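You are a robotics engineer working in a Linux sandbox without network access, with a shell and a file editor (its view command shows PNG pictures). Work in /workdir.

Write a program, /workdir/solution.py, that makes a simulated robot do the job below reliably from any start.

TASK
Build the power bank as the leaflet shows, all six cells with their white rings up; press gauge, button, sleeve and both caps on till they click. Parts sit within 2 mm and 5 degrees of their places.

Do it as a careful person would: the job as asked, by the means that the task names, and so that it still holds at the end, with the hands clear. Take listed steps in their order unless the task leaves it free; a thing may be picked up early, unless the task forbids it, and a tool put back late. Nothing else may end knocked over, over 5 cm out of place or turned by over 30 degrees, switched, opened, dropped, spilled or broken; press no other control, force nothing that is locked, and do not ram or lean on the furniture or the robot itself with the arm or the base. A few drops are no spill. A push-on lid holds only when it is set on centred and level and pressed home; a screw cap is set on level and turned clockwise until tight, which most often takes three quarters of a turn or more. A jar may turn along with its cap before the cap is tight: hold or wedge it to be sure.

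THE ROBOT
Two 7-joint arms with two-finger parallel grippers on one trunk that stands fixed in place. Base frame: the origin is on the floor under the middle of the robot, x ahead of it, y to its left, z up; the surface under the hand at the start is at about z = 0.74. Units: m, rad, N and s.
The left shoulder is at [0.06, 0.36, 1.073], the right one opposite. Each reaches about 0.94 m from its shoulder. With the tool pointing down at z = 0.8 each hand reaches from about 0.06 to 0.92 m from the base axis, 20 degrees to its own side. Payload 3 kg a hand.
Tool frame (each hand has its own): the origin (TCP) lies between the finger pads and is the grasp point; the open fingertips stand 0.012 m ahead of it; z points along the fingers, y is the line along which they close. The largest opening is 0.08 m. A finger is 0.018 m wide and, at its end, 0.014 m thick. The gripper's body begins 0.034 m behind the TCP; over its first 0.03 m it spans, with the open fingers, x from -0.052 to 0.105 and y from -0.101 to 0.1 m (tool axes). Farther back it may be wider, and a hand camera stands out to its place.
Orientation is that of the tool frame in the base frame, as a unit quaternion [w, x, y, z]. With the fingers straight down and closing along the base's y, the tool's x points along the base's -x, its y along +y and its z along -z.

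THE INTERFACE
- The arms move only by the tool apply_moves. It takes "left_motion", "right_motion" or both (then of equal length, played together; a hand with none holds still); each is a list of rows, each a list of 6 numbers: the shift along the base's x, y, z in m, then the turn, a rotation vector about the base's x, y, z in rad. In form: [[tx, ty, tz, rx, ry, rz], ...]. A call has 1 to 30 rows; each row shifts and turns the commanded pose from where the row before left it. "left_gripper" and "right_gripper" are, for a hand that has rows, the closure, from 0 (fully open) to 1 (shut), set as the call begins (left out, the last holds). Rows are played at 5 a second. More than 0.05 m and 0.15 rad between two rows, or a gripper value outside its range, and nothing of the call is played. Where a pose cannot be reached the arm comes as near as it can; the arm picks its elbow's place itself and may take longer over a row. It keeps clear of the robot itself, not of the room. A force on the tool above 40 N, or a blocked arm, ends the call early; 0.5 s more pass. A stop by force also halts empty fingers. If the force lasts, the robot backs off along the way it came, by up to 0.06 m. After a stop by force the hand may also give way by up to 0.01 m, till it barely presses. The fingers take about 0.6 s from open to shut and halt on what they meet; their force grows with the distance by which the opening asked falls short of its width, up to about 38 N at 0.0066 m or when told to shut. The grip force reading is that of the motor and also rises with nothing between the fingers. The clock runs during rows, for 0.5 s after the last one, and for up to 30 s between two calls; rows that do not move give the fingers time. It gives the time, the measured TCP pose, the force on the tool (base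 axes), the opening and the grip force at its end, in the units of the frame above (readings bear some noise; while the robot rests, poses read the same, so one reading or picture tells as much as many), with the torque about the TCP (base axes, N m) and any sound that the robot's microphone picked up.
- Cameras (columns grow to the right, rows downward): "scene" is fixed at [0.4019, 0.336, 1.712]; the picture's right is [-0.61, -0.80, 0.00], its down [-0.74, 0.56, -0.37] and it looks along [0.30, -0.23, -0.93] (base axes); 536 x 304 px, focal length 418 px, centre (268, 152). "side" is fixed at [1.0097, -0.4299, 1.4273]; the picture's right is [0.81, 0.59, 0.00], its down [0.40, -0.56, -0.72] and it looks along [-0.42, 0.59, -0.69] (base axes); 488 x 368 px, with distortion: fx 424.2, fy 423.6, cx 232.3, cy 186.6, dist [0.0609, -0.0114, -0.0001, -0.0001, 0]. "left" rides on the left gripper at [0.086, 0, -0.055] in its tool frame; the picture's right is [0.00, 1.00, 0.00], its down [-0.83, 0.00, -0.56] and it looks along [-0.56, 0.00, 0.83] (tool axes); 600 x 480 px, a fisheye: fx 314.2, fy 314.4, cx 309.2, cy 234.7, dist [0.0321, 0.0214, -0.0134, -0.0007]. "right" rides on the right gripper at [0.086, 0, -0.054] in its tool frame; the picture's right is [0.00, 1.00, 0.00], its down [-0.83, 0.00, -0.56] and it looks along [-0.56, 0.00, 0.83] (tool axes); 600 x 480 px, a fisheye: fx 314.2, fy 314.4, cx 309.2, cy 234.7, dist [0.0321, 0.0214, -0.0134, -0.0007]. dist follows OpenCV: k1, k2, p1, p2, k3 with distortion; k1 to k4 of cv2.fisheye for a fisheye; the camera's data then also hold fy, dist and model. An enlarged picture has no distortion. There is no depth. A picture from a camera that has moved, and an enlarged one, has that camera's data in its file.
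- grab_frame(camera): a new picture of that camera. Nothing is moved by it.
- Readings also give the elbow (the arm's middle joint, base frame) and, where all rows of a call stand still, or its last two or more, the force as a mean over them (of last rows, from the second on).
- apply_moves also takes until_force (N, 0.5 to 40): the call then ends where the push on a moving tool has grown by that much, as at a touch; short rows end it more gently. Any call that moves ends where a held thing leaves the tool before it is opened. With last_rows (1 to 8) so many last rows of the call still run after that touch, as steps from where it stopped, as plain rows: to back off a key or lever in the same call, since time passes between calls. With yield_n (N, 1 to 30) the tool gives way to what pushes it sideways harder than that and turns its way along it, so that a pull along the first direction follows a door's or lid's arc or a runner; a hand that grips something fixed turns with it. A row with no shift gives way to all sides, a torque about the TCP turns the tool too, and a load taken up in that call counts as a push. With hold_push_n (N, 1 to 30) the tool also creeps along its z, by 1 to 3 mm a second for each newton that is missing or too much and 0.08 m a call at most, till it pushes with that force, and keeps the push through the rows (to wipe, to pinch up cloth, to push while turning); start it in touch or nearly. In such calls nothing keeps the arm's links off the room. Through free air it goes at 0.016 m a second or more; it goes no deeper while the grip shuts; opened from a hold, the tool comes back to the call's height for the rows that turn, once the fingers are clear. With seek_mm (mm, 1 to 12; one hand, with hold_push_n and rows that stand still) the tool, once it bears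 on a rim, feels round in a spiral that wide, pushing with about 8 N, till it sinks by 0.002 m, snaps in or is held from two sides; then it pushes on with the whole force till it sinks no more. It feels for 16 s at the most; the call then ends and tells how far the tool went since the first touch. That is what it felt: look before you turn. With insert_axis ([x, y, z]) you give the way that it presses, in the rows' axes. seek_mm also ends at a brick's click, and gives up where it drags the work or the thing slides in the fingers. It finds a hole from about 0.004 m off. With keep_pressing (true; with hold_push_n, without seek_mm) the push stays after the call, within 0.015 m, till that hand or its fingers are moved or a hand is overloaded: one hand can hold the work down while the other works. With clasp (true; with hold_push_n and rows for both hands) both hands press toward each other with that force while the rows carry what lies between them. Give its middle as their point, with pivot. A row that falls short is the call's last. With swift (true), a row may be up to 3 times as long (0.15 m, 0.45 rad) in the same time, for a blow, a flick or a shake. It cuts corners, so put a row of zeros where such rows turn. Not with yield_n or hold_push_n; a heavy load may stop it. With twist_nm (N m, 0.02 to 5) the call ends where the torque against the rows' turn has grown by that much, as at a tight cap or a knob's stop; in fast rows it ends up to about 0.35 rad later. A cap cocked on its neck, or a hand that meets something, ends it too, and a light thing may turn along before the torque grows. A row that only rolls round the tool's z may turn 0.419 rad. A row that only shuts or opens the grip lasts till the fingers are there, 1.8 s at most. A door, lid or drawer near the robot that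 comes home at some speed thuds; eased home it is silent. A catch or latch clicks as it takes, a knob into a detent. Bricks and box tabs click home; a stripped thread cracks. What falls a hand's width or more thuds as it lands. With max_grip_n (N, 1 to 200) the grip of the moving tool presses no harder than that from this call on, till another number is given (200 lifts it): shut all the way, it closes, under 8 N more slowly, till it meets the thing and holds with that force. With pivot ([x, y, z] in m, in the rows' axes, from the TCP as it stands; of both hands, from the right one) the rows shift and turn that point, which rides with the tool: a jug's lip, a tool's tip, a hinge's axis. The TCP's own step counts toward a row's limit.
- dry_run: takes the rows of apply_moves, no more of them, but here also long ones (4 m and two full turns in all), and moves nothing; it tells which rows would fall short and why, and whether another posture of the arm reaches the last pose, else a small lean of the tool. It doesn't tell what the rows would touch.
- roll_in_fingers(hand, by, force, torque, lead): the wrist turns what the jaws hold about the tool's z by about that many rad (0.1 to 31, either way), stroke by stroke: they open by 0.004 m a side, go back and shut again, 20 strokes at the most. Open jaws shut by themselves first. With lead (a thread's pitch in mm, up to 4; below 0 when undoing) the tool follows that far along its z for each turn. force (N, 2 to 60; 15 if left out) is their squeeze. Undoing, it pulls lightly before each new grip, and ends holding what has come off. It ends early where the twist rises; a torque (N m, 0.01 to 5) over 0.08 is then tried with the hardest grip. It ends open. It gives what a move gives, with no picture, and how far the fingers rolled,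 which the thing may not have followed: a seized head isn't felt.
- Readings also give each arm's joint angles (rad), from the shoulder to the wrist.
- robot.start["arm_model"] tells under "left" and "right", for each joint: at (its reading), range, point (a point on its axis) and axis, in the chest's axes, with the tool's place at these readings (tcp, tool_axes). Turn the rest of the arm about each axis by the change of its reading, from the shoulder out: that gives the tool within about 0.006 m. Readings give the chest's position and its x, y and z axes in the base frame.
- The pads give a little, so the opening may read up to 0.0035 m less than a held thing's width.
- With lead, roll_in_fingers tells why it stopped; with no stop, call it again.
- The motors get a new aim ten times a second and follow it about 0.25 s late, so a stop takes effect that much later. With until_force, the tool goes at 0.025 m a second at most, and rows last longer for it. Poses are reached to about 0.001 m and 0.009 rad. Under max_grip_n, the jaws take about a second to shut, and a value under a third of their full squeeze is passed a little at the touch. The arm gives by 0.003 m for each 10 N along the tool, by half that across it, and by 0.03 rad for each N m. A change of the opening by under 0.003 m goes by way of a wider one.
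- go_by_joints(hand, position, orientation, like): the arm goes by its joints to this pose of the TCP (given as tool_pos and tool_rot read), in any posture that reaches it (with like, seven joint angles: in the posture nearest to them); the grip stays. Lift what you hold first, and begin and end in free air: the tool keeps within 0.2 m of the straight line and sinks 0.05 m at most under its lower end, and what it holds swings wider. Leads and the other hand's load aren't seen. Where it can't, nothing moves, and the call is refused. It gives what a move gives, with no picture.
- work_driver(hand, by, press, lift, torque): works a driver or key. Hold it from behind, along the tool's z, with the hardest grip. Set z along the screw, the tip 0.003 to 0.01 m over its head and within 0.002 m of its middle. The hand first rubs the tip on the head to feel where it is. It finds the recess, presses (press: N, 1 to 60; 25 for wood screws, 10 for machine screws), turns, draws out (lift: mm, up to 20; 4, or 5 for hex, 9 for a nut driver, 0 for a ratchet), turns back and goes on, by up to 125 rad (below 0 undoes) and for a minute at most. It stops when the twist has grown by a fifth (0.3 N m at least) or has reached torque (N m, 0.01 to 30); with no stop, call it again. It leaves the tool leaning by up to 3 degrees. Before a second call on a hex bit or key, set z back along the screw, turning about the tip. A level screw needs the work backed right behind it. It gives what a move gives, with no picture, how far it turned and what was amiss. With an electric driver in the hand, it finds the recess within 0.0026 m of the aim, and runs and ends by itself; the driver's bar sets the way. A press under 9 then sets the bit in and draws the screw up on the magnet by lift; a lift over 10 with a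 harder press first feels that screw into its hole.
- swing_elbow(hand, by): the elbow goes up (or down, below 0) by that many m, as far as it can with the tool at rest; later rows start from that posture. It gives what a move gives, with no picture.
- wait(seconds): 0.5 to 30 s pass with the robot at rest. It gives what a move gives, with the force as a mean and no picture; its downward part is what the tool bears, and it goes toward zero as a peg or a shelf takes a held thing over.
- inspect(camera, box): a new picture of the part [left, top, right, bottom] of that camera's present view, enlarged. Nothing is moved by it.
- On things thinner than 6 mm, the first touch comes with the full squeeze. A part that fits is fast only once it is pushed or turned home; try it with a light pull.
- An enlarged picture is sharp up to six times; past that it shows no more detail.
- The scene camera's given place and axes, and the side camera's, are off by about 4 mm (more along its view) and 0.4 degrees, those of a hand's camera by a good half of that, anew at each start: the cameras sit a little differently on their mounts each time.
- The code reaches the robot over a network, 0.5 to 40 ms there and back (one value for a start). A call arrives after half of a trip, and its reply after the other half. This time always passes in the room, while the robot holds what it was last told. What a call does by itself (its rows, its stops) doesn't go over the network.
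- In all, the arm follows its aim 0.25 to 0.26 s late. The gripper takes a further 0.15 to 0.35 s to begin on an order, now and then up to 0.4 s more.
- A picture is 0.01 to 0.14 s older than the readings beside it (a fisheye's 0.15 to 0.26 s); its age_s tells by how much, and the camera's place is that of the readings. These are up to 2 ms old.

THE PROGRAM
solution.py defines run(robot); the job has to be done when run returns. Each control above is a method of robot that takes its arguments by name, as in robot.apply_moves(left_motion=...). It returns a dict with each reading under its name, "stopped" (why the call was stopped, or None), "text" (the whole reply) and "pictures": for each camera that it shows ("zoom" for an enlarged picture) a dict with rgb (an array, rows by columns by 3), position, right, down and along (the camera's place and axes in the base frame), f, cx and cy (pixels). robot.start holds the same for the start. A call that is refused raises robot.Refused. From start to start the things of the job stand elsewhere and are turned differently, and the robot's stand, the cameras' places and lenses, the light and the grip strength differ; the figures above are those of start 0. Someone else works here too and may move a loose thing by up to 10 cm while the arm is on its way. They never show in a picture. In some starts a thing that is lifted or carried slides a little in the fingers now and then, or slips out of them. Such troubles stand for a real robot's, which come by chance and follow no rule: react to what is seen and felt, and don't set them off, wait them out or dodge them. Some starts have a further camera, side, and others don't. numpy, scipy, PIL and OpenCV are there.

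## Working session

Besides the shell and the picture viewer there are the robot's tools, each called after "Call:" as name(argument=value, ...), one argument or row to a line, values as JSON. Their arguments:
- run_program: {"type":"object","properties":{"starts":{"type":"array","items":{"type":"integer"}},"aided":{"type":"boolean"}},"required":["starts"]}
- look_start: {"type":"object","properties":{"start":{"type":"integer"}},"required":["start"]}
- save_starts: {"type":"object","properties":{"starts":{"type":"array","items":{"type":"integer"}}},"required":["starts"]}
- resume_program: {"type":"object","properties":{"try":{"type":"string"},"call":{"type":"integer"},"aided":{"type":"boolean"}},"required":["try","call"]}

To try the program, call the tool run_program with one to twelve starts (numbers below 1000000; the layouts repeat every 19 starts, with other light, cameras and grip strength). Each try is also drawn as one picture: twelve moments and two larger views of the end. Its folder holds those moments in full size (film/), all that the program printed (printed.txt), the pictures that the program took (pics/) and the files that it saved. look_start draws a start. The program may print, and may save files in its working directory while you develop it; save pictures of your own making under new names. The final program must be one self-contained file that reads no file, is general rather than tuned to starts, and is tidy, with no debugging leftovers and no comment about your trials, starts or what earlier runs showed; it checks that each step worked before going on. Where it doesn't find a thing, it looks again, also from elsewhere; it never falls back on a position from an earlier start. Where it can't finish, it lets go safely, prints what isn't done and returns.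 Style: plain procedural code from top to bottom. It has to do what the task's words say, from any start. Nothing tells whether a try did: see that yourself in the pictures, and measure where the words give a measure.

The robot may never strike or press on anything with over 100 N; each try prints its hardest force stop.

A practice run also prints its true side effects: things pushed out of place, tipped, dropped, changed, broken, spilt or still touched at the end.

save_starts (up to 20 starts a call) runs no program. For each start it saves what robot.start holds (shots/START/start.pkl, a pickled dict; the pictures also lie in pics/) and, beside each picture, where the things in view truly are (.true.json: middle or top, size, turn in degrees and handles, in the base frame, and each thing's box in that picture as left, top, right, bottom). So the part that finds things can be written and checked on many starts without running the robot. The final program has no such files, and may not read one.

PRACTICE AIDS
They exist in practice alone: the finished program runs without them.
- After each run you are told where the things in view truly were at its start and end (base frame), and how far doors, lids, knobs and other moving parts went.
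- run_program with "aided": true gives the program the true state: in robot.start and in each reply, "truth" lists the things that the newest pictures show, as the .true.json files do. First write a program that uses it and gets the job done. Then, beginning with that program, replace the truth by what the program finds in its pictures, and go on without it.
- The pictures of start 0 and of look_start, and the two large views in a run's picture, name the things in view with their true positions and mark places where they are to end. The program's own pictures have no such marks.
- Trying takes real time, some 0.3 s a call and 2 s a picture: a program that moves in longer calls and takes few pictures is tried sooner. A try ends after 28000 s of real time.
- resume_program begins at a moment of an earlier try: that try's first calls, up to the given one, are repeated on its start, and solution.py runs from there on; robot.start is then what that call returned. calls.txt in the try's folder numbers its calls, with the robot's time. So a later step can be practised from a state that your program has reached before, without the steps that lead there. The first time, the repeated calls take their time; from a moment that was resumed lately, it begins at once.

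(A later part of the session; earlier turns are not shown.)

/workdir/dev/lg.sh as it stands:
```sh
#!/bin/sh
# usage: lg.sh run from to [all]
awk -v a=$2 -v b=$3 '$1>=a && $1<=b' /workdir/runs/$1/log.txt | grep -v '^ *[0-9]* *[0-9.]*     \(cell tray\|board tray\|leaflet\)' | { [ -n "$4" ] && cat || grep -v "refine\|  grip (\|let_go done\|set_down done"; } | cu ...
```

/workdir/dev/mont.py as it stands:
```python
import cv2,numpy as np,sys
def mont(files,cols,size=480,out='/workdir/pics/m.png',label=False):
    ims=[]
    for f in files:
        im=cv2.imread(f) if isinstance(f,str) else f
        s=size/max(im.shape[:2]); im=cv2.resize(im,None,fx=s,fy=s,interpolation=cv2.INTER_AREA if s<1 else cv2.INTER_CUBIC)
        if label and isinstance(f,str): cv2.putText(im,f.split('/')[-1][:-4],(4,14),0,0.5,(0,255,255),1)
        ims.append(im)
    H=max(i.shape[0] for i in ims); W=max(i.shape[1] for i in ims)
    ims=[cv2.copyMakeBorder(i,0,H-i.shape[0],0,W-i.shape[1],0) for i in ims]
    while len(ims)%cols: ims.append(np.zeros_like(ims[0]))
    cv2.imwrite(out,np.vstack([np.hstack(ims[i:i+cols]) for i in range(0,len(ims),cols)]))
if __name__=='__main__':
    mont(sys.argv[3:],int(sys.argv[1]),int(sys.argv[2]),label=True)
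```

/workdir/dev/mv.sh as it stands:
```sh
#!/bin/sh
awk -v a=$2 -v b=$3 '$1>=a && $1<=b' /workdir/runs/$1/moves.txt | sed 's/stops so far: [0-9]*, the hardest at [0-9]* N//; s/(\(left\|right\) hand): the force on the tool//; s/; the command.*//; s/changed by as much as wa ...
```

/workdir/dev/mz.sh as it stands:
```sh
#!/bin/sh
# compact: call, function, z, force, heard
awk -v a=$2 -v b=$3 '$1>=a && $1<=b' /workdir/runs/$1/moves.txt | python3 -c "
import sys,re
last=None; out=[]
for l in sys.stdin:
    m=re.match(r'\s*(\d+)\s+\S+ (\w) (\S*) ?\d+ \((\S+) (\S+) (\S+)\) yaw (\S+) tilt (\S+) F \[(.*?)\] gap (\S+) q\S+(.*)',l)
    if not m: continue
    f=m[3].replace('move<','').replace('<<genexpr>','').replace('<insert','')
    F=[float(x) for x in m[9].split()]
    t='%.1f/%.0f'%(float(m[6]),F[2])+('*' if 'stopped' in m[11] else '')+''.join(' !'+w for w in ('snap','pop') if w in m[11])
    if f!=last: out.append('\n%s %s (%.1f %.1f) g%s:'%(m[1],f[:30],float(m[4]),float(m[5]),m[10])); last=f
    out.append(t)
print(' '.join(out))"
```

View /workdir/pics/m.png

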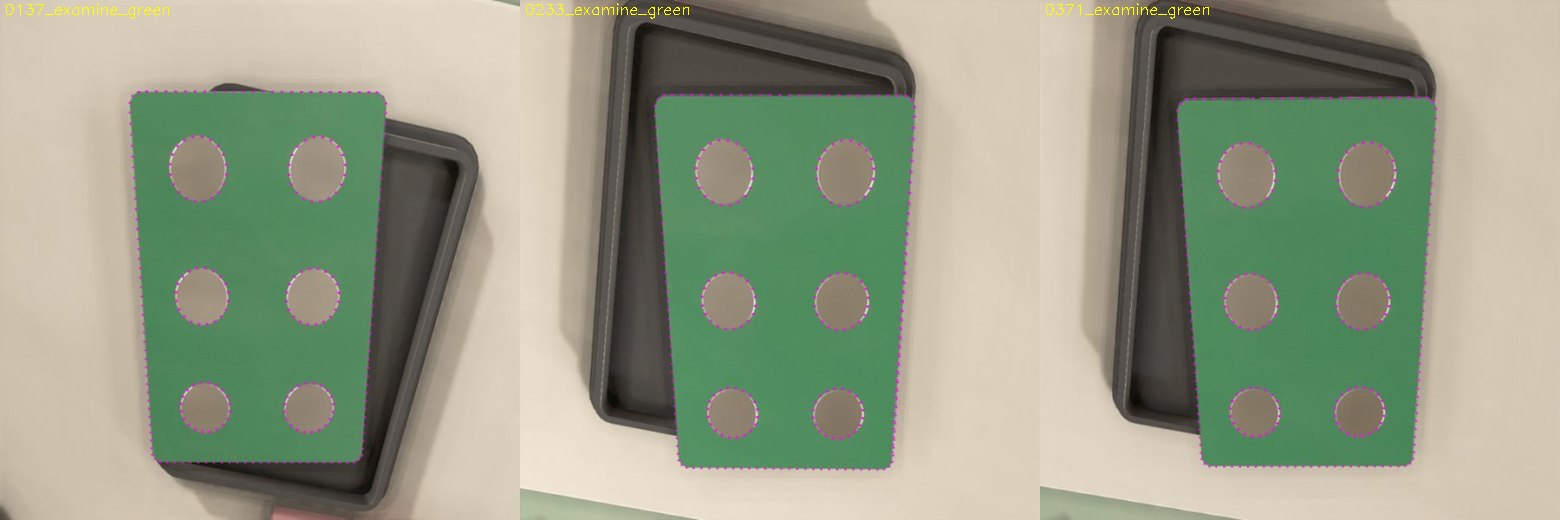

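```bash
cd /workdir && W=190 dev/lg.sh 032_start84 540 712 all | grep -v "^ *[0-9]* *[0-9.]*     \(cell\|red\|grey\|green\|foot\|sleeve\|top\|dust\|gauge\|button\)" | head -90; dev/mz.sh 032_start84 545 620
```

```text
 540  740.8     refine foot+green+grey+cell+cell+cell [538, 540]  s=0.60 n=1485 (611.22 -105.58 745.46) yaw 89.78 tilt 0.05
 540  740.8     refine red [538, 540] STEADY s=0.69 n=688 (611.12 -105.68 808.97) yaw -90.06 tilt 0.07
 540  740.8     refine red [538, 540] ASKEW s=0.76 n=658 (611.23 -105.69 808.74) yaw -90.08 tilt 0.26
 540  740.8   SITS_RIGHT red (611.12 -105.68 808.97) yaw -90.06 tilt 0.07 err [ 0.1  0.3 -0.4] yaw -0.1 T0 flat True 1.3s
 540  740.8 INSERT red (611.12 -105.68 808.97) yaw -90.06 tilt 0.07 err [ 0.1  0.3 -0.4] yaw -0.1 T0 flat  3.0s
 540  740.8 >> The red is in place.
 540  740.8 ==== STEP 10 yellow real 1665
 540  740.8 PLAN yellow : yellow left seat cost 0.3 from (623.19 40.12 753.99) yaw 92.08 tilt 0.00 to (611.12 -105.67 818.57) yaw 89.94 tilt 0.07 w 43 m 0.006 tool (623.19 40.12 766.39) yaw 
 544  744.7   refine yellow [544] NEAR s=1.00 n=410 (622.66 40.10 753.99) yaw 92.15 tilt 0.19
 544  744.7   refine yellow [544] LEVEL s=0.99 n=410 (622.65 40.10 753.99) yaw 92.15 tilt 0.00
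 544  744.7 EXAMINE yellow (622.65 40.10 753.99) yaw 92.15 tilt 0.00 err [ 0.7  0.1 -0.4] yaw 0.1 T0 flat  0.2s
 544  744.7 PLAN yellow : yellow left seat cost 0.3 from (622.65 40.10 753.99) yaw 92.15 tilt 0.00 to (611.12 -105.67 818.57) yaw 89.94 tilt 0.07 w 43 m 0.006 tool (622.65 40.10 766.39) yaw 
 548  747.1   refine yellow [544, 548] NEAR s=0.91 n=799 (622.64 40.12 754.47) yaw 92.15 tilt 0.26
 548  747.1   refine yellow [544, 548] LEVEL s=0.83 n=790 (622.66 40.13 754.00) yaw 92.15 tilt 0.00
 548  747.1   refine yellow [548] STEADY s=0.92 n=380 (623.15 40.20 754.08) yaw 92.15 tilt 0.06
 554  756.5 TAKE yellow (624.37 40.61 766.08) yaw 92.52 tilt 0.13 err [ 1.4 -0.4 -1.3] yaw 0.5 T0 flat  0.5s
 557  762.1       refine yellow [557]  s=0.62 n=350 (656.63 -105.96 934.91) yaw 89.36 tilt 0.08
 557  762.1       refine yellow [557] SLID s=0.62 n=350 (656.61 -105.96 934.93) yaw 89.36 tilt 0.09
 557  762.1     grip (-0.20 0.03 9.33) yaw -89.64 tilt 0.20
 558  762.1     refine foot+green+grey+cell+cell+cell [558] LEVEL s=0.83 n=633 (611.28 -105.70 745.45) yaw 89.77 tilt 0.04
 562  767.5       refine yellow [562]  s=0.59 n=350 (611.02 -105.23 831.18) yaw 89.90 tilt 0.17
 562  767.5       refine yellow [562] SLID s=0.59 n=350 (611.02 -105.23 831.18) yaw 89.90 tilt 0.16
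 562  767.5     grip (-0.20 0.05 9.32) yaw -89.67 tilt 0.22
 562  767.5     refine red [562] STEADY s=0.64 n=87 (610.87 -105.36 808.99) yaw -89.84 tilt 0.07
 562  767.5   AIM yellow (611.02 -105.23 831.18) yaw 89.90 tilt 0.17 err [ 1.  -0.2  0.8] yaw -0.1 T0 flat  1.1s
 564  771.6   feel_in done True
 566  774.8   let_go done 
 570  778.0     refine foot+green+grey+cell+cell+cell [567, 570]  s=0.33 n=1306 (611.31 -105.84 745.48) yaw 89.73 tilt 0.04
 570  778.0     refine yellow [567, 570] STEADY s=0.09 n=726 (611.22 -106.21 818.59) yaw 89.70 tilt 0.06
 570  778.0     refine yellow [567, 570] ASKEW s=0.10 n=766 (610.64 -106.11 819.53) yaw 89.89 tilt 1.74
 570  778.0   SITS_RIGHT yellow (611.17 -105.92 818.60) yaw 89.89 tilt 0.07 err [ -46.8   -7.9 -119.8] yaw -1.1 T0 flat False 1.1s
 584  796.5   press_home done 0.8187
 587  798.6     refine foot+green+grey+cell+cell+cell [585, 587]  s=0.38 n=1159 (611.23 -105.97 745.48) yaw 89.88 tilt 0.04
 587  798.6     refine yellow [585, 587] STEADY s=0.11 n=641 (610.35 -106.31 818.60) yaw 89.89 tilt 0.08
 587  798.6     refine yellow [585, 587] ASKEW s=0.14 n=655 (610.33 -106.31 819.36) yaw 89.91 tilt 2.47
 587  798.6   SITS_RIGHT yellow (611.05 -106.06 818.60) yaw 90.04 tilt 0.08 err [-68.9 -27.1  66.2] yaw 88.0 T180 flat False 1.1s
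 607  821.6   press_home done 0.8256
 610  823.6     refine foot+green+grey+cell+cell+cell [608, 610]  s=0.40 n=1164 (611.78 -107.48 745.49) yaw 89.69 tilt 0.02
 610  823.6     refine yellow [608, 610] STEADY s=0.10 n=637 (611.15 -107.31 818.61) yaw 89.75 tilt 0.06
 610  823.6     refine yellow [608, 610] ASKEW s=0.13 n=661 (611.15 -107.27 819.34) yaw 89.85 tilt 2.38
 610  823.6   SITS_RIGHT yellow (611.64 -107.58 818.60) yaw 89.85 tilt 0.05 err [-68.4 -28.6  66.2] yaw 87.8 T180 flat False 1.1s
 610  823.6   TROUBLE in insert the yellow doesn't sit right
 610  823.6 INSERT yellow (611.64 -107.58 818.60) yaw 89.85 tilt 0.05 err [-68.4 -28.6  66.2] yaw 87.8 T180 flat  5.2s
 610  823.6 >> Trouble with the yellow: the yellow doesn't sit right.
 613  831.7   unwind done 
 613  831.7 clear_hands done 
 613  831.7 ==== STEP 10 yellow real 1915
 613  831.7 PLAN yellow : yellow left seat cost 0.3 from (611.64 -107.58 818.60) yaw 89.85 tilt 0.05 to (611.64 -107.58 818.60) yaw 89.85 tilt 0.05 w 43 m 0.006 tool (611.63 -107.57 831.00) 
 617  836.5   refine yellow [617] NEAR s=0.21 n=407 (611.19 -107.80 821.24) yaw 89.77 tilt 1.61
 619  840.3   refine yellow [617, 619] LOOSE s=0.14 n=801 (611.27 -107.55 819.74) yaw 89.77 tilt 0.21
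 619  840.3   TROUBLE in examine the yellow is not where it was
 619  840.3 EXAMINE yellow (611.27 -107.55 819.74) yaw 89.77 tilt 0.21 err [-68.7 -28.5  67.3] yaw 87.8 T180   0.5s
 619  840.3 >> Trouble with the yellow: the yellow is not where it was.
 620  845.0 clear_hands done 
 661  887.7 SURVEY 33s 20
 661  887.7     blue (640.76 124.82 744.21) yaw -158.91 tilt 0.56 0.59
 661  887.7     yellow (679.98 -79.18 753.17) yaw 1.91 tilt 1.18 0.40
 661  887.7 ==== STEP 10 yellow real 2091
 661  887.7 NO PLAN yellow 4.1s
 663  921.6     refine yellow [663] NEAR s=0.44 n=399 (679.82 -78.73 752.72) yaw 1.88 tilt 0.22
 663  921.6     refine yellow [663] LEVEL s=0.33 n=202 (680.95 -76.45 745.00) yaw 1.91 tilt 0.00
 665  925.4     refine yellow [663, 665] LOOSE s=0.40 n=795 (679.59 -78.75 753.28) yaw 1.86 tilt 0.57
 665  925.4   EXAMINE yellow (679.59 -78.75 753.28) yaw 1.86 tilt 0.57 err [-0.4  0.3  0.9] yaw -0.1 T180   0.5s
 665  925.4 examine_anyhow done 
 665  925.4 NO PLAN yellow 0.3s
 665  925.4 >> Trouble with the yellow: there is no way to take the yellow.
 667  931.7   unwind done 
 667  931.7 clear_hands done 
 706  971.4 SURVEY 29s 20
 706  971.4     blue (641.17 127.40 738.87) yaw -158.82 tilt 0.75 0.61
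 706  971.4     yellow (680.45 -79.11 752.56) yaw 1.69 tilt 0.98 0.38
 706  971.4 ==== STEP 10 yellow real 2270
 706  971.4 NO PLAN yellow 0.3s
 708 1003.9     refine yellow [708] NEAR s=0.44 n=399 (679.85 -78.59 752.49) yaw 1.86 tilt 0.20
 708 1003.9     refine yellow [708] LEVEL s=0.32 n=208 (680.94 -76.25 745.00) yaw 1.87 tilt 0.00
 710 1007.7     refine yellow [708, 710] LOOSE s=0.41 n=798 (679.71 -78.60 752.88) yaw 1.84 tilt 0.42
 710 1007.7     refine yellow [708, 710] LEVEL s=0.16 n=440 (677.76 -72.28 745.00) yaw 1.81 tilt 0.00
 710 1007.7   EXAMINE yellow (679.71 -78.60 752.88) yaw 1.84 tilt 0.42 err [-0.3  0.4  0.5] yaw -0.2 T180   0.6s
 710 1007.7 examine_anyhow done 
 710 1007.7 NO PLAN yellow 0.3s
 710 1007.7 >> Trouble with the yellow: there is no way to take the yellow.
 712 1014.2   unwind done 
 712 1014.2 clear_hands done 

547 travel<take (622.3 38.8) g56.0/0: 776.0/-0 
549 take (623.4 40.5) g56.0/0: 770.8/-0 768.4/-1 
551 settle<take (623.3 40.6) g56.0/0: 767.3/-0 
552 lower<take (622.5 39.7) g56.0/0: 765.0/-0 
553 take (622.5 39.8) g41.9/42: 764.5/-0 776.5/-0 
555 travel<go_over<aim (623.0 39.8) g41.9/42: 798.5/-0 944.3/0 
559 travel<aim (611.5 -105.1) g41.9/42: 848.0/-0 840.4/0 
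561 aim (610.7 -105.6) g41.9/42: 840.4/0 
563 feel_in (610.5 -104.9) g41.9/42: 835.5/1 
564 lower<feel_in (610.7 -105.6) g41.9/41: 830.6/1* 
565 let_go (610.6 -105.6) g54.7/0: 830.6/0 843.5/-0 
568 travel<go_over<sits_right (610.7 -105.6) g54.7/0: 848.9/0 948.4/-1 
571 travel<press_home (610.8 -106.6) g54.7/0: 844.5/-0 
572 press_home (610.8 -106.6) g0.0/32: 844.5/0 
573 lower<press_home (610.8 -106.1) g0.0/33: 830.7/-0* 
574 bear_down<press_home (610.9 -106.2) g0.0/33: 830.8/0 830.7/2 830.6/4 830.6/3 830.5/6 830.5/9 830.5/7 830.4/9 830.4/9 830.4/10 
584 press_home (610.8 -105.5) g0.0/32: 850.1/-0 
586 travel<go_over<sits_right (655.7 -105.5) g40.1/0: 944.0/0 
588 travel<press_home (613.2 -107.0) g40.1/0: 844.5/0 
589 press_home (613.2 -107.0) g0.0/32: 844.5/-1 
590 lower<press_home (612.7 -106.8) g0.0/33: 837.6/1* 
591 bear_down<press_home (612.7 -106.9) g0.0/32: 837.6/0 837.5/2 837.5/3 837.4/4 837.5/5 837.3/5 837.3/6 837.2/7 837.1/9 837.1/8 837.0/9 837.0/10 836.9/12 836.9/11 836.8/12 836.7/15 
607 press_home (611.8 -105.3) g0.0/32: 850.2/0 
609 travel<go_over<sits_right (655.5 -104.1) g39.9/0: 945.1/1 
611 travel<go_home<clear_hands (401.2 446.7) g39.9/0: 1018.1/0 1019.9/-1 
613 unwind<go_home<clear_hands (399.9 450.1) g39.9/0: 1020.0/-0 
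616 travel<go_over (658.0 -109.2) g55.1/0: 946.9/0 
618 travel<examine (606.9 -95.2) g55.1/0: 924.0/-0 
620 travel<go_home<clear_hands (401.0 451.1) g55.1/0: 1020.6/-0
```

```bash
cd /workdir && ls runs/032_start84/v | grep yellow | tr '\n' ' '; python3 dev/mont.py 5 380 $(ls runs/032_start84/v/*yellow* | head -15)
```

```text
0544_examine_yellow.jpg 0548_take_yellow.jpg 0557_aim_yellow.jpg 0558_aim_yellow.jpg 0562_aim_yellow.jpg 0567_sits_right_yellow.jpg 0570_sits_right_yellow.jpg 0585_sits_right_yellow.jpg 0587_sits_right_yellow.jpg 0608_sits_right_yellow.jpg 0610_sits_right_yellow.jpg 0617_examine_yellow.jpg 0619_examine_yellow.jpg 0663_examine_yellow.jpg 0665_examine_yellow.jpg 0708_examine_yellow.jpg 0710_examine_yellow.jpg 0752_examine_yellow.jpg 0754_examine_yellow.jpg 0798_examine_yellow.jpg 0800_examine_yellow.jpg 0846_examine_yellow.jpg 0848_examine_yellow.jpg 
```

View /workdir/pics/m.png

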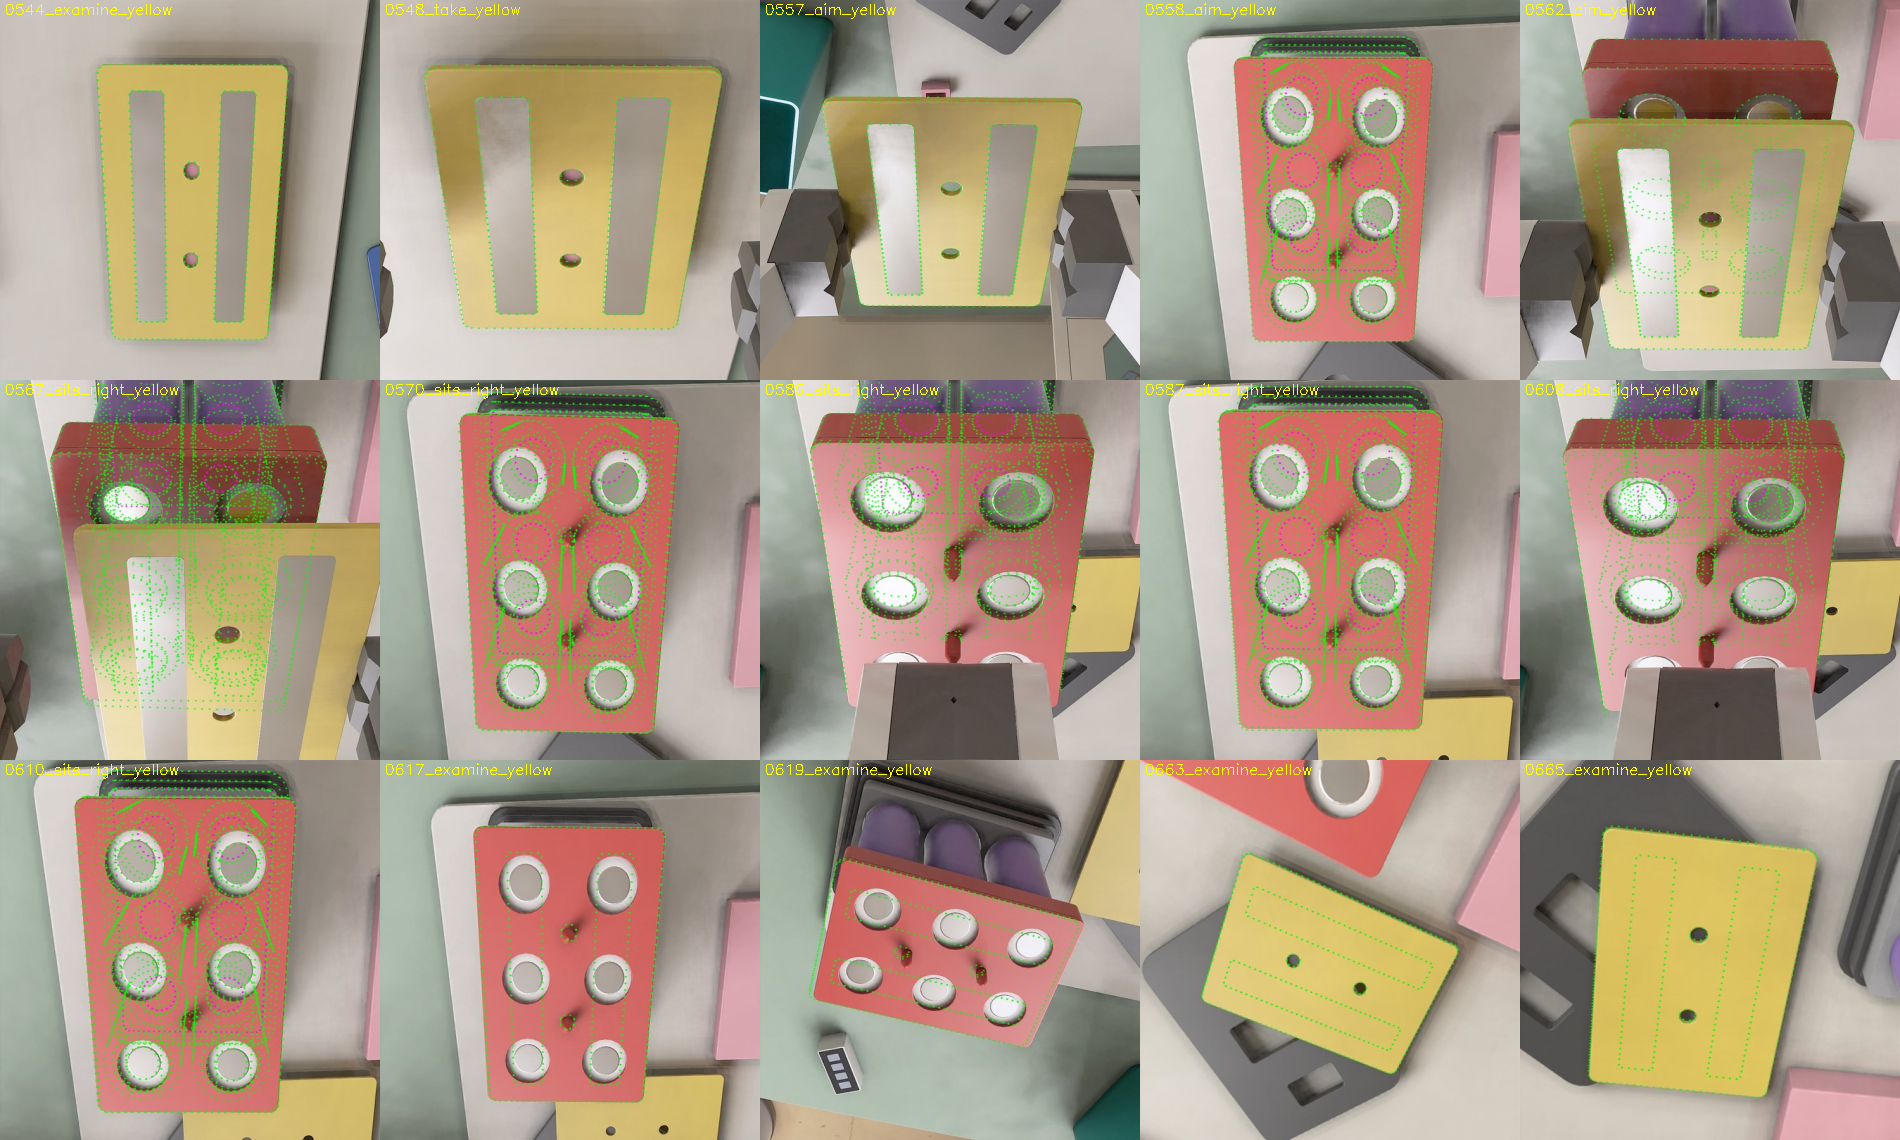

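```bash
cd /workdir && W=260 dev/lg.sh 032_start92 585 612 | head -24; W=200 dev/lg.sh 032_start92 45 260 | grep -v "^ *[0-9]* *[0-9.]*     [a-z]" | grep -E "PLAN|Trouble|EXAMINE|TAKE" | head -40
```

```text
 585  873.6   SITS_RIGHT cell (688.06 -58.10 751.71) yaw -165.17 tilt 0.03 err [ 0.  -0.1  0.2] yaw -19.2 T0 flat True 0.8s
 585  873.6 INSERT cell (688.06 -58.10 751.71) yaw -165.17 tilt 0.03 err [ 0.  -0.1  0.2] yaw -19.2 T0 flat  2.1s
 585  873.6 >> The cell is in place.
 585  873.6 ==== STEP 9 red real 1789
 585  873.6 PLAN red : red left stage cost 6.5 from (921.99 437.21 740.00) yaw 149.60 tilt 0.00 to (710.25 150.75 740.00) yaw 60.00 tilt 0.00 w 65 m 0.006 tool (918.33 439.36 760.55) yaw 149.60 tilt 45.00 4.2s
 586  873.6 DRY left hand would fall short: row 8, 9 (row 8: joint 2, 7 at its end (1 is at the shoulder); short by 0.059 m and 0.0 rad; another posture of the arm reaches the last pose)
 586  873.6 PLAN red : red left stage cost 11.5 from (921.99 437.21 740.00) yaw 149.60 tilt 0.00 to (710.25 150.75 740.00) yaw 60.00 tilt 0.00 w 65 m 0.006 tool (918.33 439.36 760.55) yaw 149.60 tilt 45.00 0.7s
 587  873.6 DRY left hand would fall short: row 8, 9 (row 8: joint 2, 7 at its end (1 is at the shoulder); short by 0.059 m and 0.0 rad; another posture of the arm reaches the last pose)
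 587  873.6 PLAN red : red left stage cost 16.5 from (921.99 437.21 740.00) yaw 149.60 tilt 0.00 to (710.25 150.75 740.00) yaw 60.00 tilt 0.00 w 65 m 0.006 tool (918.33 439.36 760.55) yaw 149.60 tilt 45.00 1.0s
 588  873.6 DRY left hand would fall short: row 8, 9 (row 8: joint 2, 7 at its end (1 is at the shoulder); short by 0.059 m and 0.0 rad; another posture of the arm reaches the last pose)
 588  873.6 PLAN red : red left stage cost 21.5 from (921.99 437.21 740.00) yaw 149.60 tilt 0.00 to (710.25 150.75 740.00) yaw 60.00 tilt 0.00 w 65 m 0.006 tool (918.33 439.36 760.55) yaw 149.60 tilt 45.00 0.9s
 589  873.6 DRY left hand would fall short: row 8, 9 (row 8: joint 2, 7 at its end (1 is at the shoulder); short by 0.059 m and 0.0 rad; another posture of the arm reaches the last pose)
 589  873.6 PLAN red : red left stage cost 26.5 from (921.99 437.21 740.00) yaw 149.60 tilt 0.00 to (710.25 150.75 740.00) yaw 60.00 tilt 0.00 w 65 m 0.006 tool (918.33 439.36 760.55) yaw 149.60 tilt 45.00 0.8s
 590  873.6 DRY left hand would fall short: row 8, 9 (row 8: joint 2, 7 at its end (1 is at the shoulder); short by 0.059 m and 0.0 rad; another posture of the arm reaches the last pose)
 590  873.6 PLAN red : red left stage cost 31.5 from (921.99 437.21 740.00) yaw 149.60 tilt 0.00 to (710.25 150.75 740.00) yaw 60.00 tilt 0.00 w 65 m 0.006 tool (918.33 439.36 760.55) yaw 149.60 tilt 45.00 0.8s
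 591  873.6 DRY left hand would fall short: row 8, 9 (row 8: joint 2, 7 at its end (1 is at the shoulder); short by 0.059 m and 0.0 rad; another posture of the arm reaches the last pose)
 591  873.6 PLAN red : red left stage cost 36.5 from (921.99 437.21 740.00) yaw 149.60 tilt 0.00 to (710.25 150.75 740.00) yaw 60.00 tilt 0.00 w 65 m 0.006 tool (918.33 439.36 760.55) yaw 149.60 tilt 45.00 0.8s
 592  873.6 DRY left hand would fall short: row 8, 9 (row 8: joint 2, 7 at its end (1 is at the shoulder); short by 0.059 m and 0.0 rad; another posture of the arm reaches the last pose)
 592  873.6 PLAN red : red left stage cost 41.5 from (921.99 437.21 740.00) yaw 149.60 tilt 0.00 to (710.25 150.75 740.00) yaw 60.00 tilt 0.00 w 65 m 0.006 tool (918.33 439.36 760.55) yaw 149.60 tilt 45.00 0.8s
 593  873.6 DRY left hand would fall short: row 8, 9 (row 8: joint 2, 7 at its end (1 is at the shoulder); short by 0.059 m and 0.0 rad; another posture of the arm reaches the last pose)
 593  873.6 PLAN red : red left stage cost 46.5 from (921.99 437.21 740.00) yaw 149.60 tilt 0.00 to (710.25 150.75 740.00) yaw 60.00 tilt 0.00 w 65 m 0.006 tool (918.33 439.36 760.55) yaw 149.60 tilt 45.00 0.8s
 594  873.6 DRY left hand would fall short: row 8, 9 (row 8: joint 2, 7 at its end (1 is at the shoulder); short by 0.059 m and 0.0 rad; another posture of the arm reaches the last pose)
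 594  873.6 PLAN red : red left stage cost 51.5 from (921.99 437.21 740.00) yaw 149.60 tilt 0.00 to (710.25 150.75 740.00) yaw 60.00 tilt 0.00 w 65 m 0.006 tool (918.33 439.36 760.55) yaw 149.60 tilt 45.00 0.8s
 595  873.6 DRY left hand would fall short: row 8, 9 (row 8: joint 2, 7 at its end (1 is at the shoulder); short by 0.059 m and 0.0 rad; another posture of the arm reaches the last pose)
  45   45.8 PLAN foot : foot left stage cost 1.6 from (803.07 164.26 740.00) yaw 68.69 tilt 0.00 to (653.25 -96.75 745.00) yaw 105.00 tilt 0.00 w 48 m 0.006 tool (799.87 165.50 759.80) yaw 158.69 tilt
  51   85.3 EXAMINE foot (802.33 161.54 739.99) yaw 68.65 tilt 0.00 err [-0.7 -1.5 -0. ] yaw -0.3 T0 flat  0.1s
  51   85.3 PLAN foot : foot left stage cost 1.6 from (802.33 161.54 739.99) yaw 68.65 tilt 0.00 to (653.25 -96.75 745.00) yaw 105.00 tilt 0.00 w 48 m 0.006 tool (799.13 162.79 759.79) yaw 158.65 tilt
  63   97.6 TAKE foot (802.03 160.31 751.04) yaw 68.85 tilt 0.48 err [ 0.1 -1.7  0. ] yaw -0.1 T0 flat  0.4s
  75  115.5 EXAMINE foot (653.59 -98.61 746.95) yaw 104.98 tilt 10.49 err [ 0.4 -0.7  1.9] yaw -0.0 T0   0.1s
  75  115.5 >> Trouble with the foot: the foot doesn't lie flat.
  78  125.5 PLAN foot : foot right stage cost 2.0 from (653.59 -98.61 746.95) yaw 104.98 tilt 10.49 to (716.25 -81.75 745.00) yaw 120.00 tilt 0.00 w 48 m 0.006 tool (635.54 -99.47 767.89) yaw 14.98 ti
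  83  131.6 EXAMINE foot (653.74 -97.20 745.01) yaw 104.59 tilt 0.01 err [ 0.7 -0.2  0. ] yaw -0.4 T0 flat  0.1s
  83  131.6 PLAN foot : foot right stage cost 1.4 from (653.74 -97.20 745.01) yaw 104.59 tilt 0.01 to (716.25 -81.75 745.00) yaw 120.00 tilt 0.00 w 48 m 0.006 tool (636.32 -101.74 763.01) yaw 14.59 ti
  96  145.0 TAKE foot (653.61 -97.28 756.29) yaw 104.55 tilt 0.16 err [ 0.6 -0.3  0.3] yaw -0.5 T0 flat  0.4s
  98  148.2 >> Trouble with the foot: the foot is not between the fingers.
 140  195.7 PLAN foot : foot left stage cost 1.6 from (667.13 -93.59 745.00) yaw 109.01 tilt 0.00 to (710.25 -60.75 745.00) yaw 60.00 tilt 0.00 w 48 m 0.006 tool (644.92 -101.24 763.12) yaw 19.01 tilt
 145  230.0 EXAMINE foot (666.88 -93.68 744.99) yaw 109.05 tilt 0.00 err [-0.1  0.3 -0. ] yaw 0.0 T0 flat  0.1s
 145  230.0 PLAN foot : foot left stage cost 1.6 from (666.88 -93.68 744.99) yaw 109.05 tilt 0.00 to (710.25 -60.75 745.00) yaw 60.00 tilt 0.00 w 48 m 0.006 tool (644.67 -101.35 763.12) yaw 19.05 tilt
 157  242.6 TAKE foot (666.65 -94.66 757.68) yaw 108.98 tilt 0.60 err [-0.4  0.3 -0.3] yaw -0.0 T1 flat  0.4s
 169  259.1 EXAMINE foot (710.38 -60.82 745.00) yaw 59.92 tilt 0.00 err [ 0.4  0.2 -0. ] yaw -0.1 T0 flat  0.2s
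 169  259.1 PLAN green : green left seat cost 1.5 from (784.59 255.07 754.01) yaw 90.33 tilt 0.00 to (710.38 -60.82 748.00) yaw -120.08 tilt 0.00 w 44 m 0.003 tool (784.59 255.07 764.01) yaw -179.67 t
 173  265.4 EXAMINE green (784.80 253.13 753.98) yaw 90.19 tilt 0.01 err [-0.2 -1.9 -0.1] yaw 0.2 T0 flat  0.1s
 173  265.4 PLAN green : green left seat cost 1.5 from (784.80 253.13 753.98) yaw 90.19 tilt 0.01 to (710.38 -60.82 748.00) yaw -120.08 tilt 0.00 w 44 m 0.003 tool (784.80 253.13 763.98) yaw -179.81 t
 183  275.8 TAKE green (784.13 253.36 764.55) yaw 90.46 tilt 0.35 err [ 0.1  0.4 -0.5] yaw 0.5 T1 flat  0.3s
 210  307.0 PLAN grey : grey left seat cost 0.4 from (743.20 507.61 740.00) yaw 10.31 tilt 0.00 to (710.29 -60.60 749.83) yaw -120.03 tilt 0.02 w 44 m 0.006 tool (743.20 507.61 759.00) yaw 100.31 tilt
 215  316.0 EXAMINE grey (742.86 506.79 740.00) yaw 10.30 tilt 0.00 err [-1.1 -1.2 -0.2] yaw 0.3 T0 flat  0.2s
 215  316.0 PLAN grey : grey left seat cost 0.4 from (742.86 506.79 740.00) yaw 10.30 tilt 0.00 to (710.29 -60.60 749.83) yaw -120.03 tilt 0.02 w 44 m 0.006 tool (742.86 506.79 759.00) yaw 100.30 tilt
 226  327.8 TAKE grey (742.24 505.97 751.60) yaw 10.55 tilt 0.15 err [ 0.3 -1.  -0.6] yaw -0.4 T0 flat  0.4s
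 249  361.8 PLAN cell : cell left seat cost 0.3 from (624.94 360.65 744.99) yaw -2.82 tilt 0.00 to (715.98 -51.53 751.63) yaw 59.54 tilt 0.12 w 18 m 0.006 tool (624.94 360.65 805.99) yaw -2.82 tilt 0.
 253  370.2 EXAMINE cell (624.38 362.05 744.99) yaw 8.44 tilt 0.03 err [0.4 0.  0.4] yaw 37.4 T0 flat  0.1s
 253  370.2 PLAN cell : cell left seat cost 0.3 from (624.38 362.05 744.99) yaw 8.44 tilt 0.03 to (715.98 -51.53 751.63) yaw 59.54 tilt 0.12 w 18 m 0.006 tool (624.37 362.02 805.99) yaw -6.56 tilt 0.0
```

```bash
cd /workdir && for s in 83 93; do n=$(grep -m1 ">> Trouble with the cell" runs/032_start$s/log.txt | awk '{print $1}'); echo == $s $n; W=230 dev/lg.sh 032_start$s $((n-25)) $((n+40)) | grep -v "^ *[0-9]* *[0-9.]*     [a-z]"; W=170 dev/mv.sh 032_start$s $((n-9)) $((n+16)); done
```

```text
== 83 343
 320  446.0   SITS_RIGHT cell (610.14 -110.46 751.96) yaw -91.42 tilt 0.14 err [1.1 0.5 0.4] yaw -53.4 T1  True 0.9s
 320  446.0 INSERT cell (610.14 -110.46 751.96) yaw -91.42 tilt 0.14 err [1.1 0.5 0.4] yaw -53.4 T1   2.2s
 320  446.0 >> The cell is in place.
 320  446.0 ==== STEP 7 cell real 1044
 320  446.0 PLAN cell : cell left seat cost -0.1 from (723.87 233.77 744.99) yaw 11.42 tilt 0.01 to (632.17 -68.99 752.04) yaw 43.61 tilt 0.07 w 18 m 0.006 tool (728.85 233.46 805.99) yaw -3.58 tilt 0.01 0.1s
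 325  454.1 EXAMINE cell (724.30 234.12 744.99) yaw 19.25 tilt 0.01 err [0.3 0.1 0.4] yaw 29.2 T0 flat  0.1s
 325  454.1 PLAN cell : cell left seat cost -0.1 from (724.30 234.12 744.99) yaw 19.25 tilt 0.01 to (632.17 -68.99 752.04) yaw 43.61 tilt 0.07 w 18 m 0.006 tool (729.22 233.18 805.99) yaw -10.75 tilt 0.01 0.2s
 336  465.8 TAKE cell (724.25 234.10 756.47) yaw -10.78 tilt 0.03 err [ 0.3  0.1 -0.1] yaw -0.8 T1 flat  0.3s
 343  478.2     TROUBLE in aim the left arm was stopped: stopped in row 14 (left hand): the force on the tool changed by as much as was asked; the commanded pose now lies on the row's line, as far along as the tool got
 343  478.2   AIM cell (630.73 -70.95 774.40) yaw 43.81 tilt 0.25 err [ 0.6  0.9 12.8] yaw -4.2 T2 flat  0.7s
 343  478.2   TROUBLE in insert the left arm was stopped: stopped in row 14 (left hand): the force on the tool changed by as much as was asked; the commanded pose now lies on the row's line, as far along as the tool got
 343  478.2 INSERT cell (630.73 -70.95 774.40) yaw 43.81 tilt 0.25 err [ 0.6  0.9 12.8] yaw -4.2 T2 flat  0.7s
 343  478.2 >> Trouble with the cell: the left arm was stopped: stopped in row 14 (left hand): the force on the tool changed by as much as was asked; the commanded pose now lies on the row's line, as far along as the tool got.
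 351  488.0       TROUBLE in set_down something is in the way of the cell
 351  488.0     TROUBLE in free_hand something is in the way of the cell
 351  488.0   free_hand done 
 351  488.0   >> While clearing the hands: something is in the way of the cell.
 361  502.6   free_hand done 
 364  508.9   unwind done 
 364  508.9 clear_hands done 
 375  523.7   unwind done 
 334  462.4 l settle<take 2 (729.80 233.40 805.60) yaw -10.78 tilt 0.23 F [ 0.6  0.8 -0.3] gap 30.1/0 q0.6 
 335  464.3 l take 5 (729.70 233.40 805.70) yaw -10.78 tilt 0.23 F [-0.1  0.2 -0.6] gap 17.1/38 q0.6 
 336  465.8 l move<take 5 (729.60 233.10 817.20) yaw -10.78 tilt 0.23 F [-0.1 -0.4 -0.8] gap 17.1/38 q0.6 
 337  467.0 l move<travel<go_over<aim 3 (729.60 233.20 819.30) yaw -10.78 tilt 0.23 F [ 0.5 -0.2 -1.2] gap 16.5/38 q0.6 
 338  471.7 l move<travel<go_over<aim 21 (656.00 -54.80 877.50) yaw 43.79 tilt 0.23 F [ 0.   0.8 -0.6] gap 16.1/38 q1.0 
 341  473.4 l move<travel<aim<<genexpr> 3 (656.20 -54.50 892.50) yaw 43.79 tilt 0.23 F [-0.3 -0.2 -0.3] gap 16.1/38 q1.1 
 342  474.9 l move<travel<aim<<genexpr> 5 (635.60 -66.10 890.90) yaw 44.31 tilt 1.45 F [ 0.5  1.3 -0.3] gap 16.1/37 q1.1 
 343  478.2 l move<travel<aim<<genexpr> 15 (634.80 -67.00 835.70) yaw 43.79 tilt 1.31 F [0. 0. 0.] gap 16.1/38 q1.1 stopped in row 14  F
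 344  480.0 l move<free_hand<clear_hands 6 (633.50 -67.50 851.10) yaw 43.79 tilt 1.45 F [-0.7  0.7 -0.9] gap 16.1/38 q1.1 
 346  481.8 l move<travel<set_down<free_hand 4 (633.10 -66.40 894.00) yaw 43.79 tilt 1.31 F [-0.2 -0.2 -1.2] gap 16.1/38 q1.1 
 347  484.4 l move<travel<set_down<free_hand 10 (711.20 -0.20 828.80) yaw -0.11 tilt 1.30 F [ 0.4 -0.1  1. ] gap 16.1/38 q0.8 
 348  485.5 l move<travel<set_down<free_hand 3 (711.30 -0.10 825.70) yaw -0.11 tilt 1.38 F [ 1.2 -0.6  0.4] gap 16.1/38 q0.8 
 350  486.7 l move<set_down<free_hand<clear_hands 3 (712.30 -0.30 825.70) yaw -0.11 tilt 1.02 F [ 1.2 -0.5 -0.4] gap 16.1/38 q0.8 
 351  488.0 l lower<set_down<free_hand<clear_hands 6 (712.20 0.00 819.30) yaw -0.11 tilt 1.02 F [-0.3  0.2  0.2] gap 16.1/38 q0.8 stopped in row 4  F
 352  489.8 l move<free_hand<clear_hands 6 (712.20 -0.10 833.90) yaw -0.11 tilt 1.02 F [-0.2 -0.7 -1.3] gap 16.1/38 q0.8 
 354  492.8 l move<travel<set_down<free_hand 9 (597.30 71.20 830.90) yaw -29.91 tilt 0.90 F [ 0.2  0.2 -1.4] gap 16.1/38 q0.8 
 355  493.9 l move<travel<set_down<free_hand 3 (597.20 69.80 827.00) yaw -29.91 tilt 0.90 F [ 0.  -1.4 -0.5] gap 16.1/38 q0.8 
 357  495.7 l move<set_down<free_hand<clear_hands 6 (596.10 69.90 838.40) yaw -29.91 tilt 1.65 F [ 0.1  0.3 -0.4] gap 16.1/38 q0.8 
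 358  497.4 l lower<set_down<free_hand<clear_hands 6 (595.20 69.60 822.60) yaw -29.91 tilt 1.95 F [ 0.5  0.4 -0.6] gap 16.1/38 q0.9 
 359  499.6 l lower<set_down<free_hand<clear_hands 11 (596.30 70.10 819.50) yaw -29.91 tilt 1.95 F [-0.1 -0.2  0.3] gap 16.1/38 q0.8 stopped in row 8  F
== 93 313
 292  413.2   SITS_RIGHT cell (723.26 -5.17 752.03) yaw -29.24 tilt 0.16 err [ 0.2 -0.3  0.5] yaw 4.8 T0 flat True 0.7s
 292  413.2 INSERT cell (723.26 -5.17 752.03) yaw -29.24 tilt 0.16 err [ 0.2 -0.3  0.5] yaw 4.8 T0 flat  2.0s
 292  413.2 >> The cell is in place.
 292  413.2 ==== STEP 7 cell real 974
 292  413.2 PLAN cell : cell left seat cost -0.2 from (771.93 304.23 742.16) yaw 31.57 tilt 0.37 to (696.98 33.54 752.03) yaw 105.76 tilt 0.17 w 18 m 0.006 tool (766.94 303.70 803.15) yaw 1.57 tilt 0.37 0.2s
 296  417.5 EXAMINE cell (772.98 303.79 740.00) yaw 29.58 tilt 0.01 err [ 1.  -0.2  0.4] yaw 27.6 T0 flat  0.1s
 296  417.5 PLAN cell : cell left seat cost -0.2 from (772.98 303.79 740.00) yaw 29.58 tilt 0.01 to (696.98 33.54 752.03) yaw 105.76 tilt 0.17 w 18 m 0.006 tool (767.97 303.82 801.00) yaw -0.42 tilt 0.01 0.2s
 305  428.0 TAKE cell (773.08 304.23 752.02) yaw 179.54 tilt 0.34 err [ 1.1  0.  11.5] yaw -9.5 T0 flat  0.3s
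 313  442.2     TROUBLE in aim the left arm was stopped: stopped in row 14 (left hand): the force on the tool changed by as much as was asked; the commanded pose now lies on the row's line, as far along as the tool got
 313  442.2   AIM cell (698.42 32.16 774.92) yaw 105.46 tilt 0.49 err [ 0.2  0.3 13.4] yaw -11.5 T1 flat  0.7s
 313  442.2   TROUBLE in insert the left arm was stopped: stopped in row 14 (left hand): the force on the tool changed by as much as was asked; the commanded pose now lies on the row's line, as far along as the tool got
 313  442.2 INSERT cell (698.42 32.16 774.92) yaw 105.46 tilt 0.49 err [ 0.2  0.3 13.4] yaw -11.5 T1 flat  0.8s
 313  442.2 >> Trouble with the cell: the left arm was stopped: stopped in row 14 (left hand): the force on the tool changed by as much as was asked; the commanded pose now lies on the row's line, as far along as the tool got.
 321  452.9       TROUBLE in set_down something is in the way of the cell
 321  452.9     TROUBLE in free_hand something is in the way of the cell
 321  452.9   free_hand done 
 321  452.9   >> While clearing the hands: something is in the way of the cell.
 327  460.5       TROUBLE in set_down something is in the way of the cell
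 327  460.5     TROUBLE in free_hand something is in the way of the cell
 327  460.5   free_hand done 
 327  460.5   >> While clearing the hands: something is in the way of the cell.
 334  468.3       TROUBLE in set_down something is in the way of the cell
 334  468.3     TROUBLE in free_hand something is in the way of the cell
 334  468.3   free_hand done 
 334  468.3   >> While clearing the hands: something is in the way of the cell.
 339  477.9 clear_hands done 
 350  493.2   unwind done 
 304  426.4 l take 5 (768.70 303.80 801.50) yaw -0.46 tilt 0.41 F [0.4 0.7 0.8] gap 17.5/35 q0.1 
 305  428.0 l move<take 5 (768.50 303.90 813.50) yaw -0.46 tilt 0.41 F [-0.8 -0.1  0.9] gap 16.8/35 q0.1 
 306  429.2 l move<travel<go_over<aim 3 (768.20 303.80 815.70) yaw -0.46 tilt 0.41 F [0.1 0.4 0.4] gap 16.8/35 q0.1 
 307  434.0 l move<travel<go_over<aim 21 (721.40 -30.90 892.10) yaw -74.31 tilt 0.34 F [-0.3 -0.4 -0.7] gap 16.8/35 q0.4 
 308  435.1 l move<travel<go_over<aim 3 (721.50 -30.60 891.20) yaw -74.56 tilt 0.00 F [ 0.5  0.6 -0.4] gap 16.8/35 q0.4 
 311  436.9 l move<travel<aim<<genexpr> 3 (721.80 -30.50 892.90) yaw -74.56 tilt 0.11 F [ 0.   0.4 -1. ] gap 16.8/35 q0.4 
 312  438.8 l move<travel<aim<<genexpr> 7 (696.10 37.80 893.30) yaw -74.47 tilt 2.97 F [ 0.8 -0.1  0.1] gap 16.8/36 q0.3 
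 313  442.2 l move<travel<aim<<genexpr> 15 (696.90 37.00 836.30) yaw -74.47 tilt 3.33 F [0.8 0.5 0.9] gap 16.8/35 q0.3 stopped in row 14  F
 314  444.1 l move<free_hand<clear_hands 6 (697.20 36.90 851.90) yaw -74.47 tilt 3.33 F [ 0.3  0.  -0.9] gap 16.8/35 q0.3 
 316  446.0 l move<travel<set_down<free_hand 4 (697.40 36.50 892.90) yaw -74.63 tilt 3.49 F [-0.2  0.7 -0.4] gap 16.8/35 q0.3 
 317  448.6 l move<travel<set_down<free_hand 10 (589.20 116.20 843.70) yaw -30.16 tilt 3.12 F [ 0.2  0.1 -0.8] gap 16.8/35 q0.3 
 318  450.3 l move<travel<set_down<free_hand 6 (589.50 116.00 826.30) yaw -30.16 tilt 3.21 F [ 0.3  0.1 -0.2] gap 16.8/35 q0.3 
 320  451.6 l move<set_down<free_hand<clear_hands 3 (589.30 115.80 826.00) yaw -30.05 tilt 3.01 F [ 1.3  0.3 -0.4] gap 16.8/34 q0.3 
 321  452.9 l lower<set_down<free_hand<clear_hands 6 (589.20 115.90 819.70) yaw -30.16 tilt 3.01 F [-0.2  0.   0.1] gap 16.8/35 q0.4 stopped in row 4  F
 322  454.5 l move<free_hand<clear_hands 5 (589.60 116.00 834.70) yaw -30.05 tilt 3.01 F [ 0.4  0.1 -0.2] gap 16.8/35 q0.3 
 324  457.9 l move<travel<set_down<free_hand 11 (617.50 -1.30 826.60) yaw -30.16 tilt 2.76 F [ 0.8  0.3 -0.1] gap 16.8/36 q0.5 
 326  459.2 l move<set_down<free_hand<clear_hands 3 (617.60 -1.30 826.50) yaw -30.16 tilt 2.76 F [ 0.6 -0.3  0.6] gap 16.8/35 q0.5 
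 327  460.5 l lower<set_down<free_hand<clear_hands 6 (617.80 -1.20 819.70) yaw -30.16 tilt 2.76 F [-0.5  0.8  1.1] gap 16.8/36 q0.5 stopped in row 4  F
 328  462.1 l move<free_hand<clear_hands 5 (617.70 -1.20 834.60) yaw -30.16 tilt 2.76 F [ 0.   0.3 -0.3] gap 16.8/35 q0.5 
```

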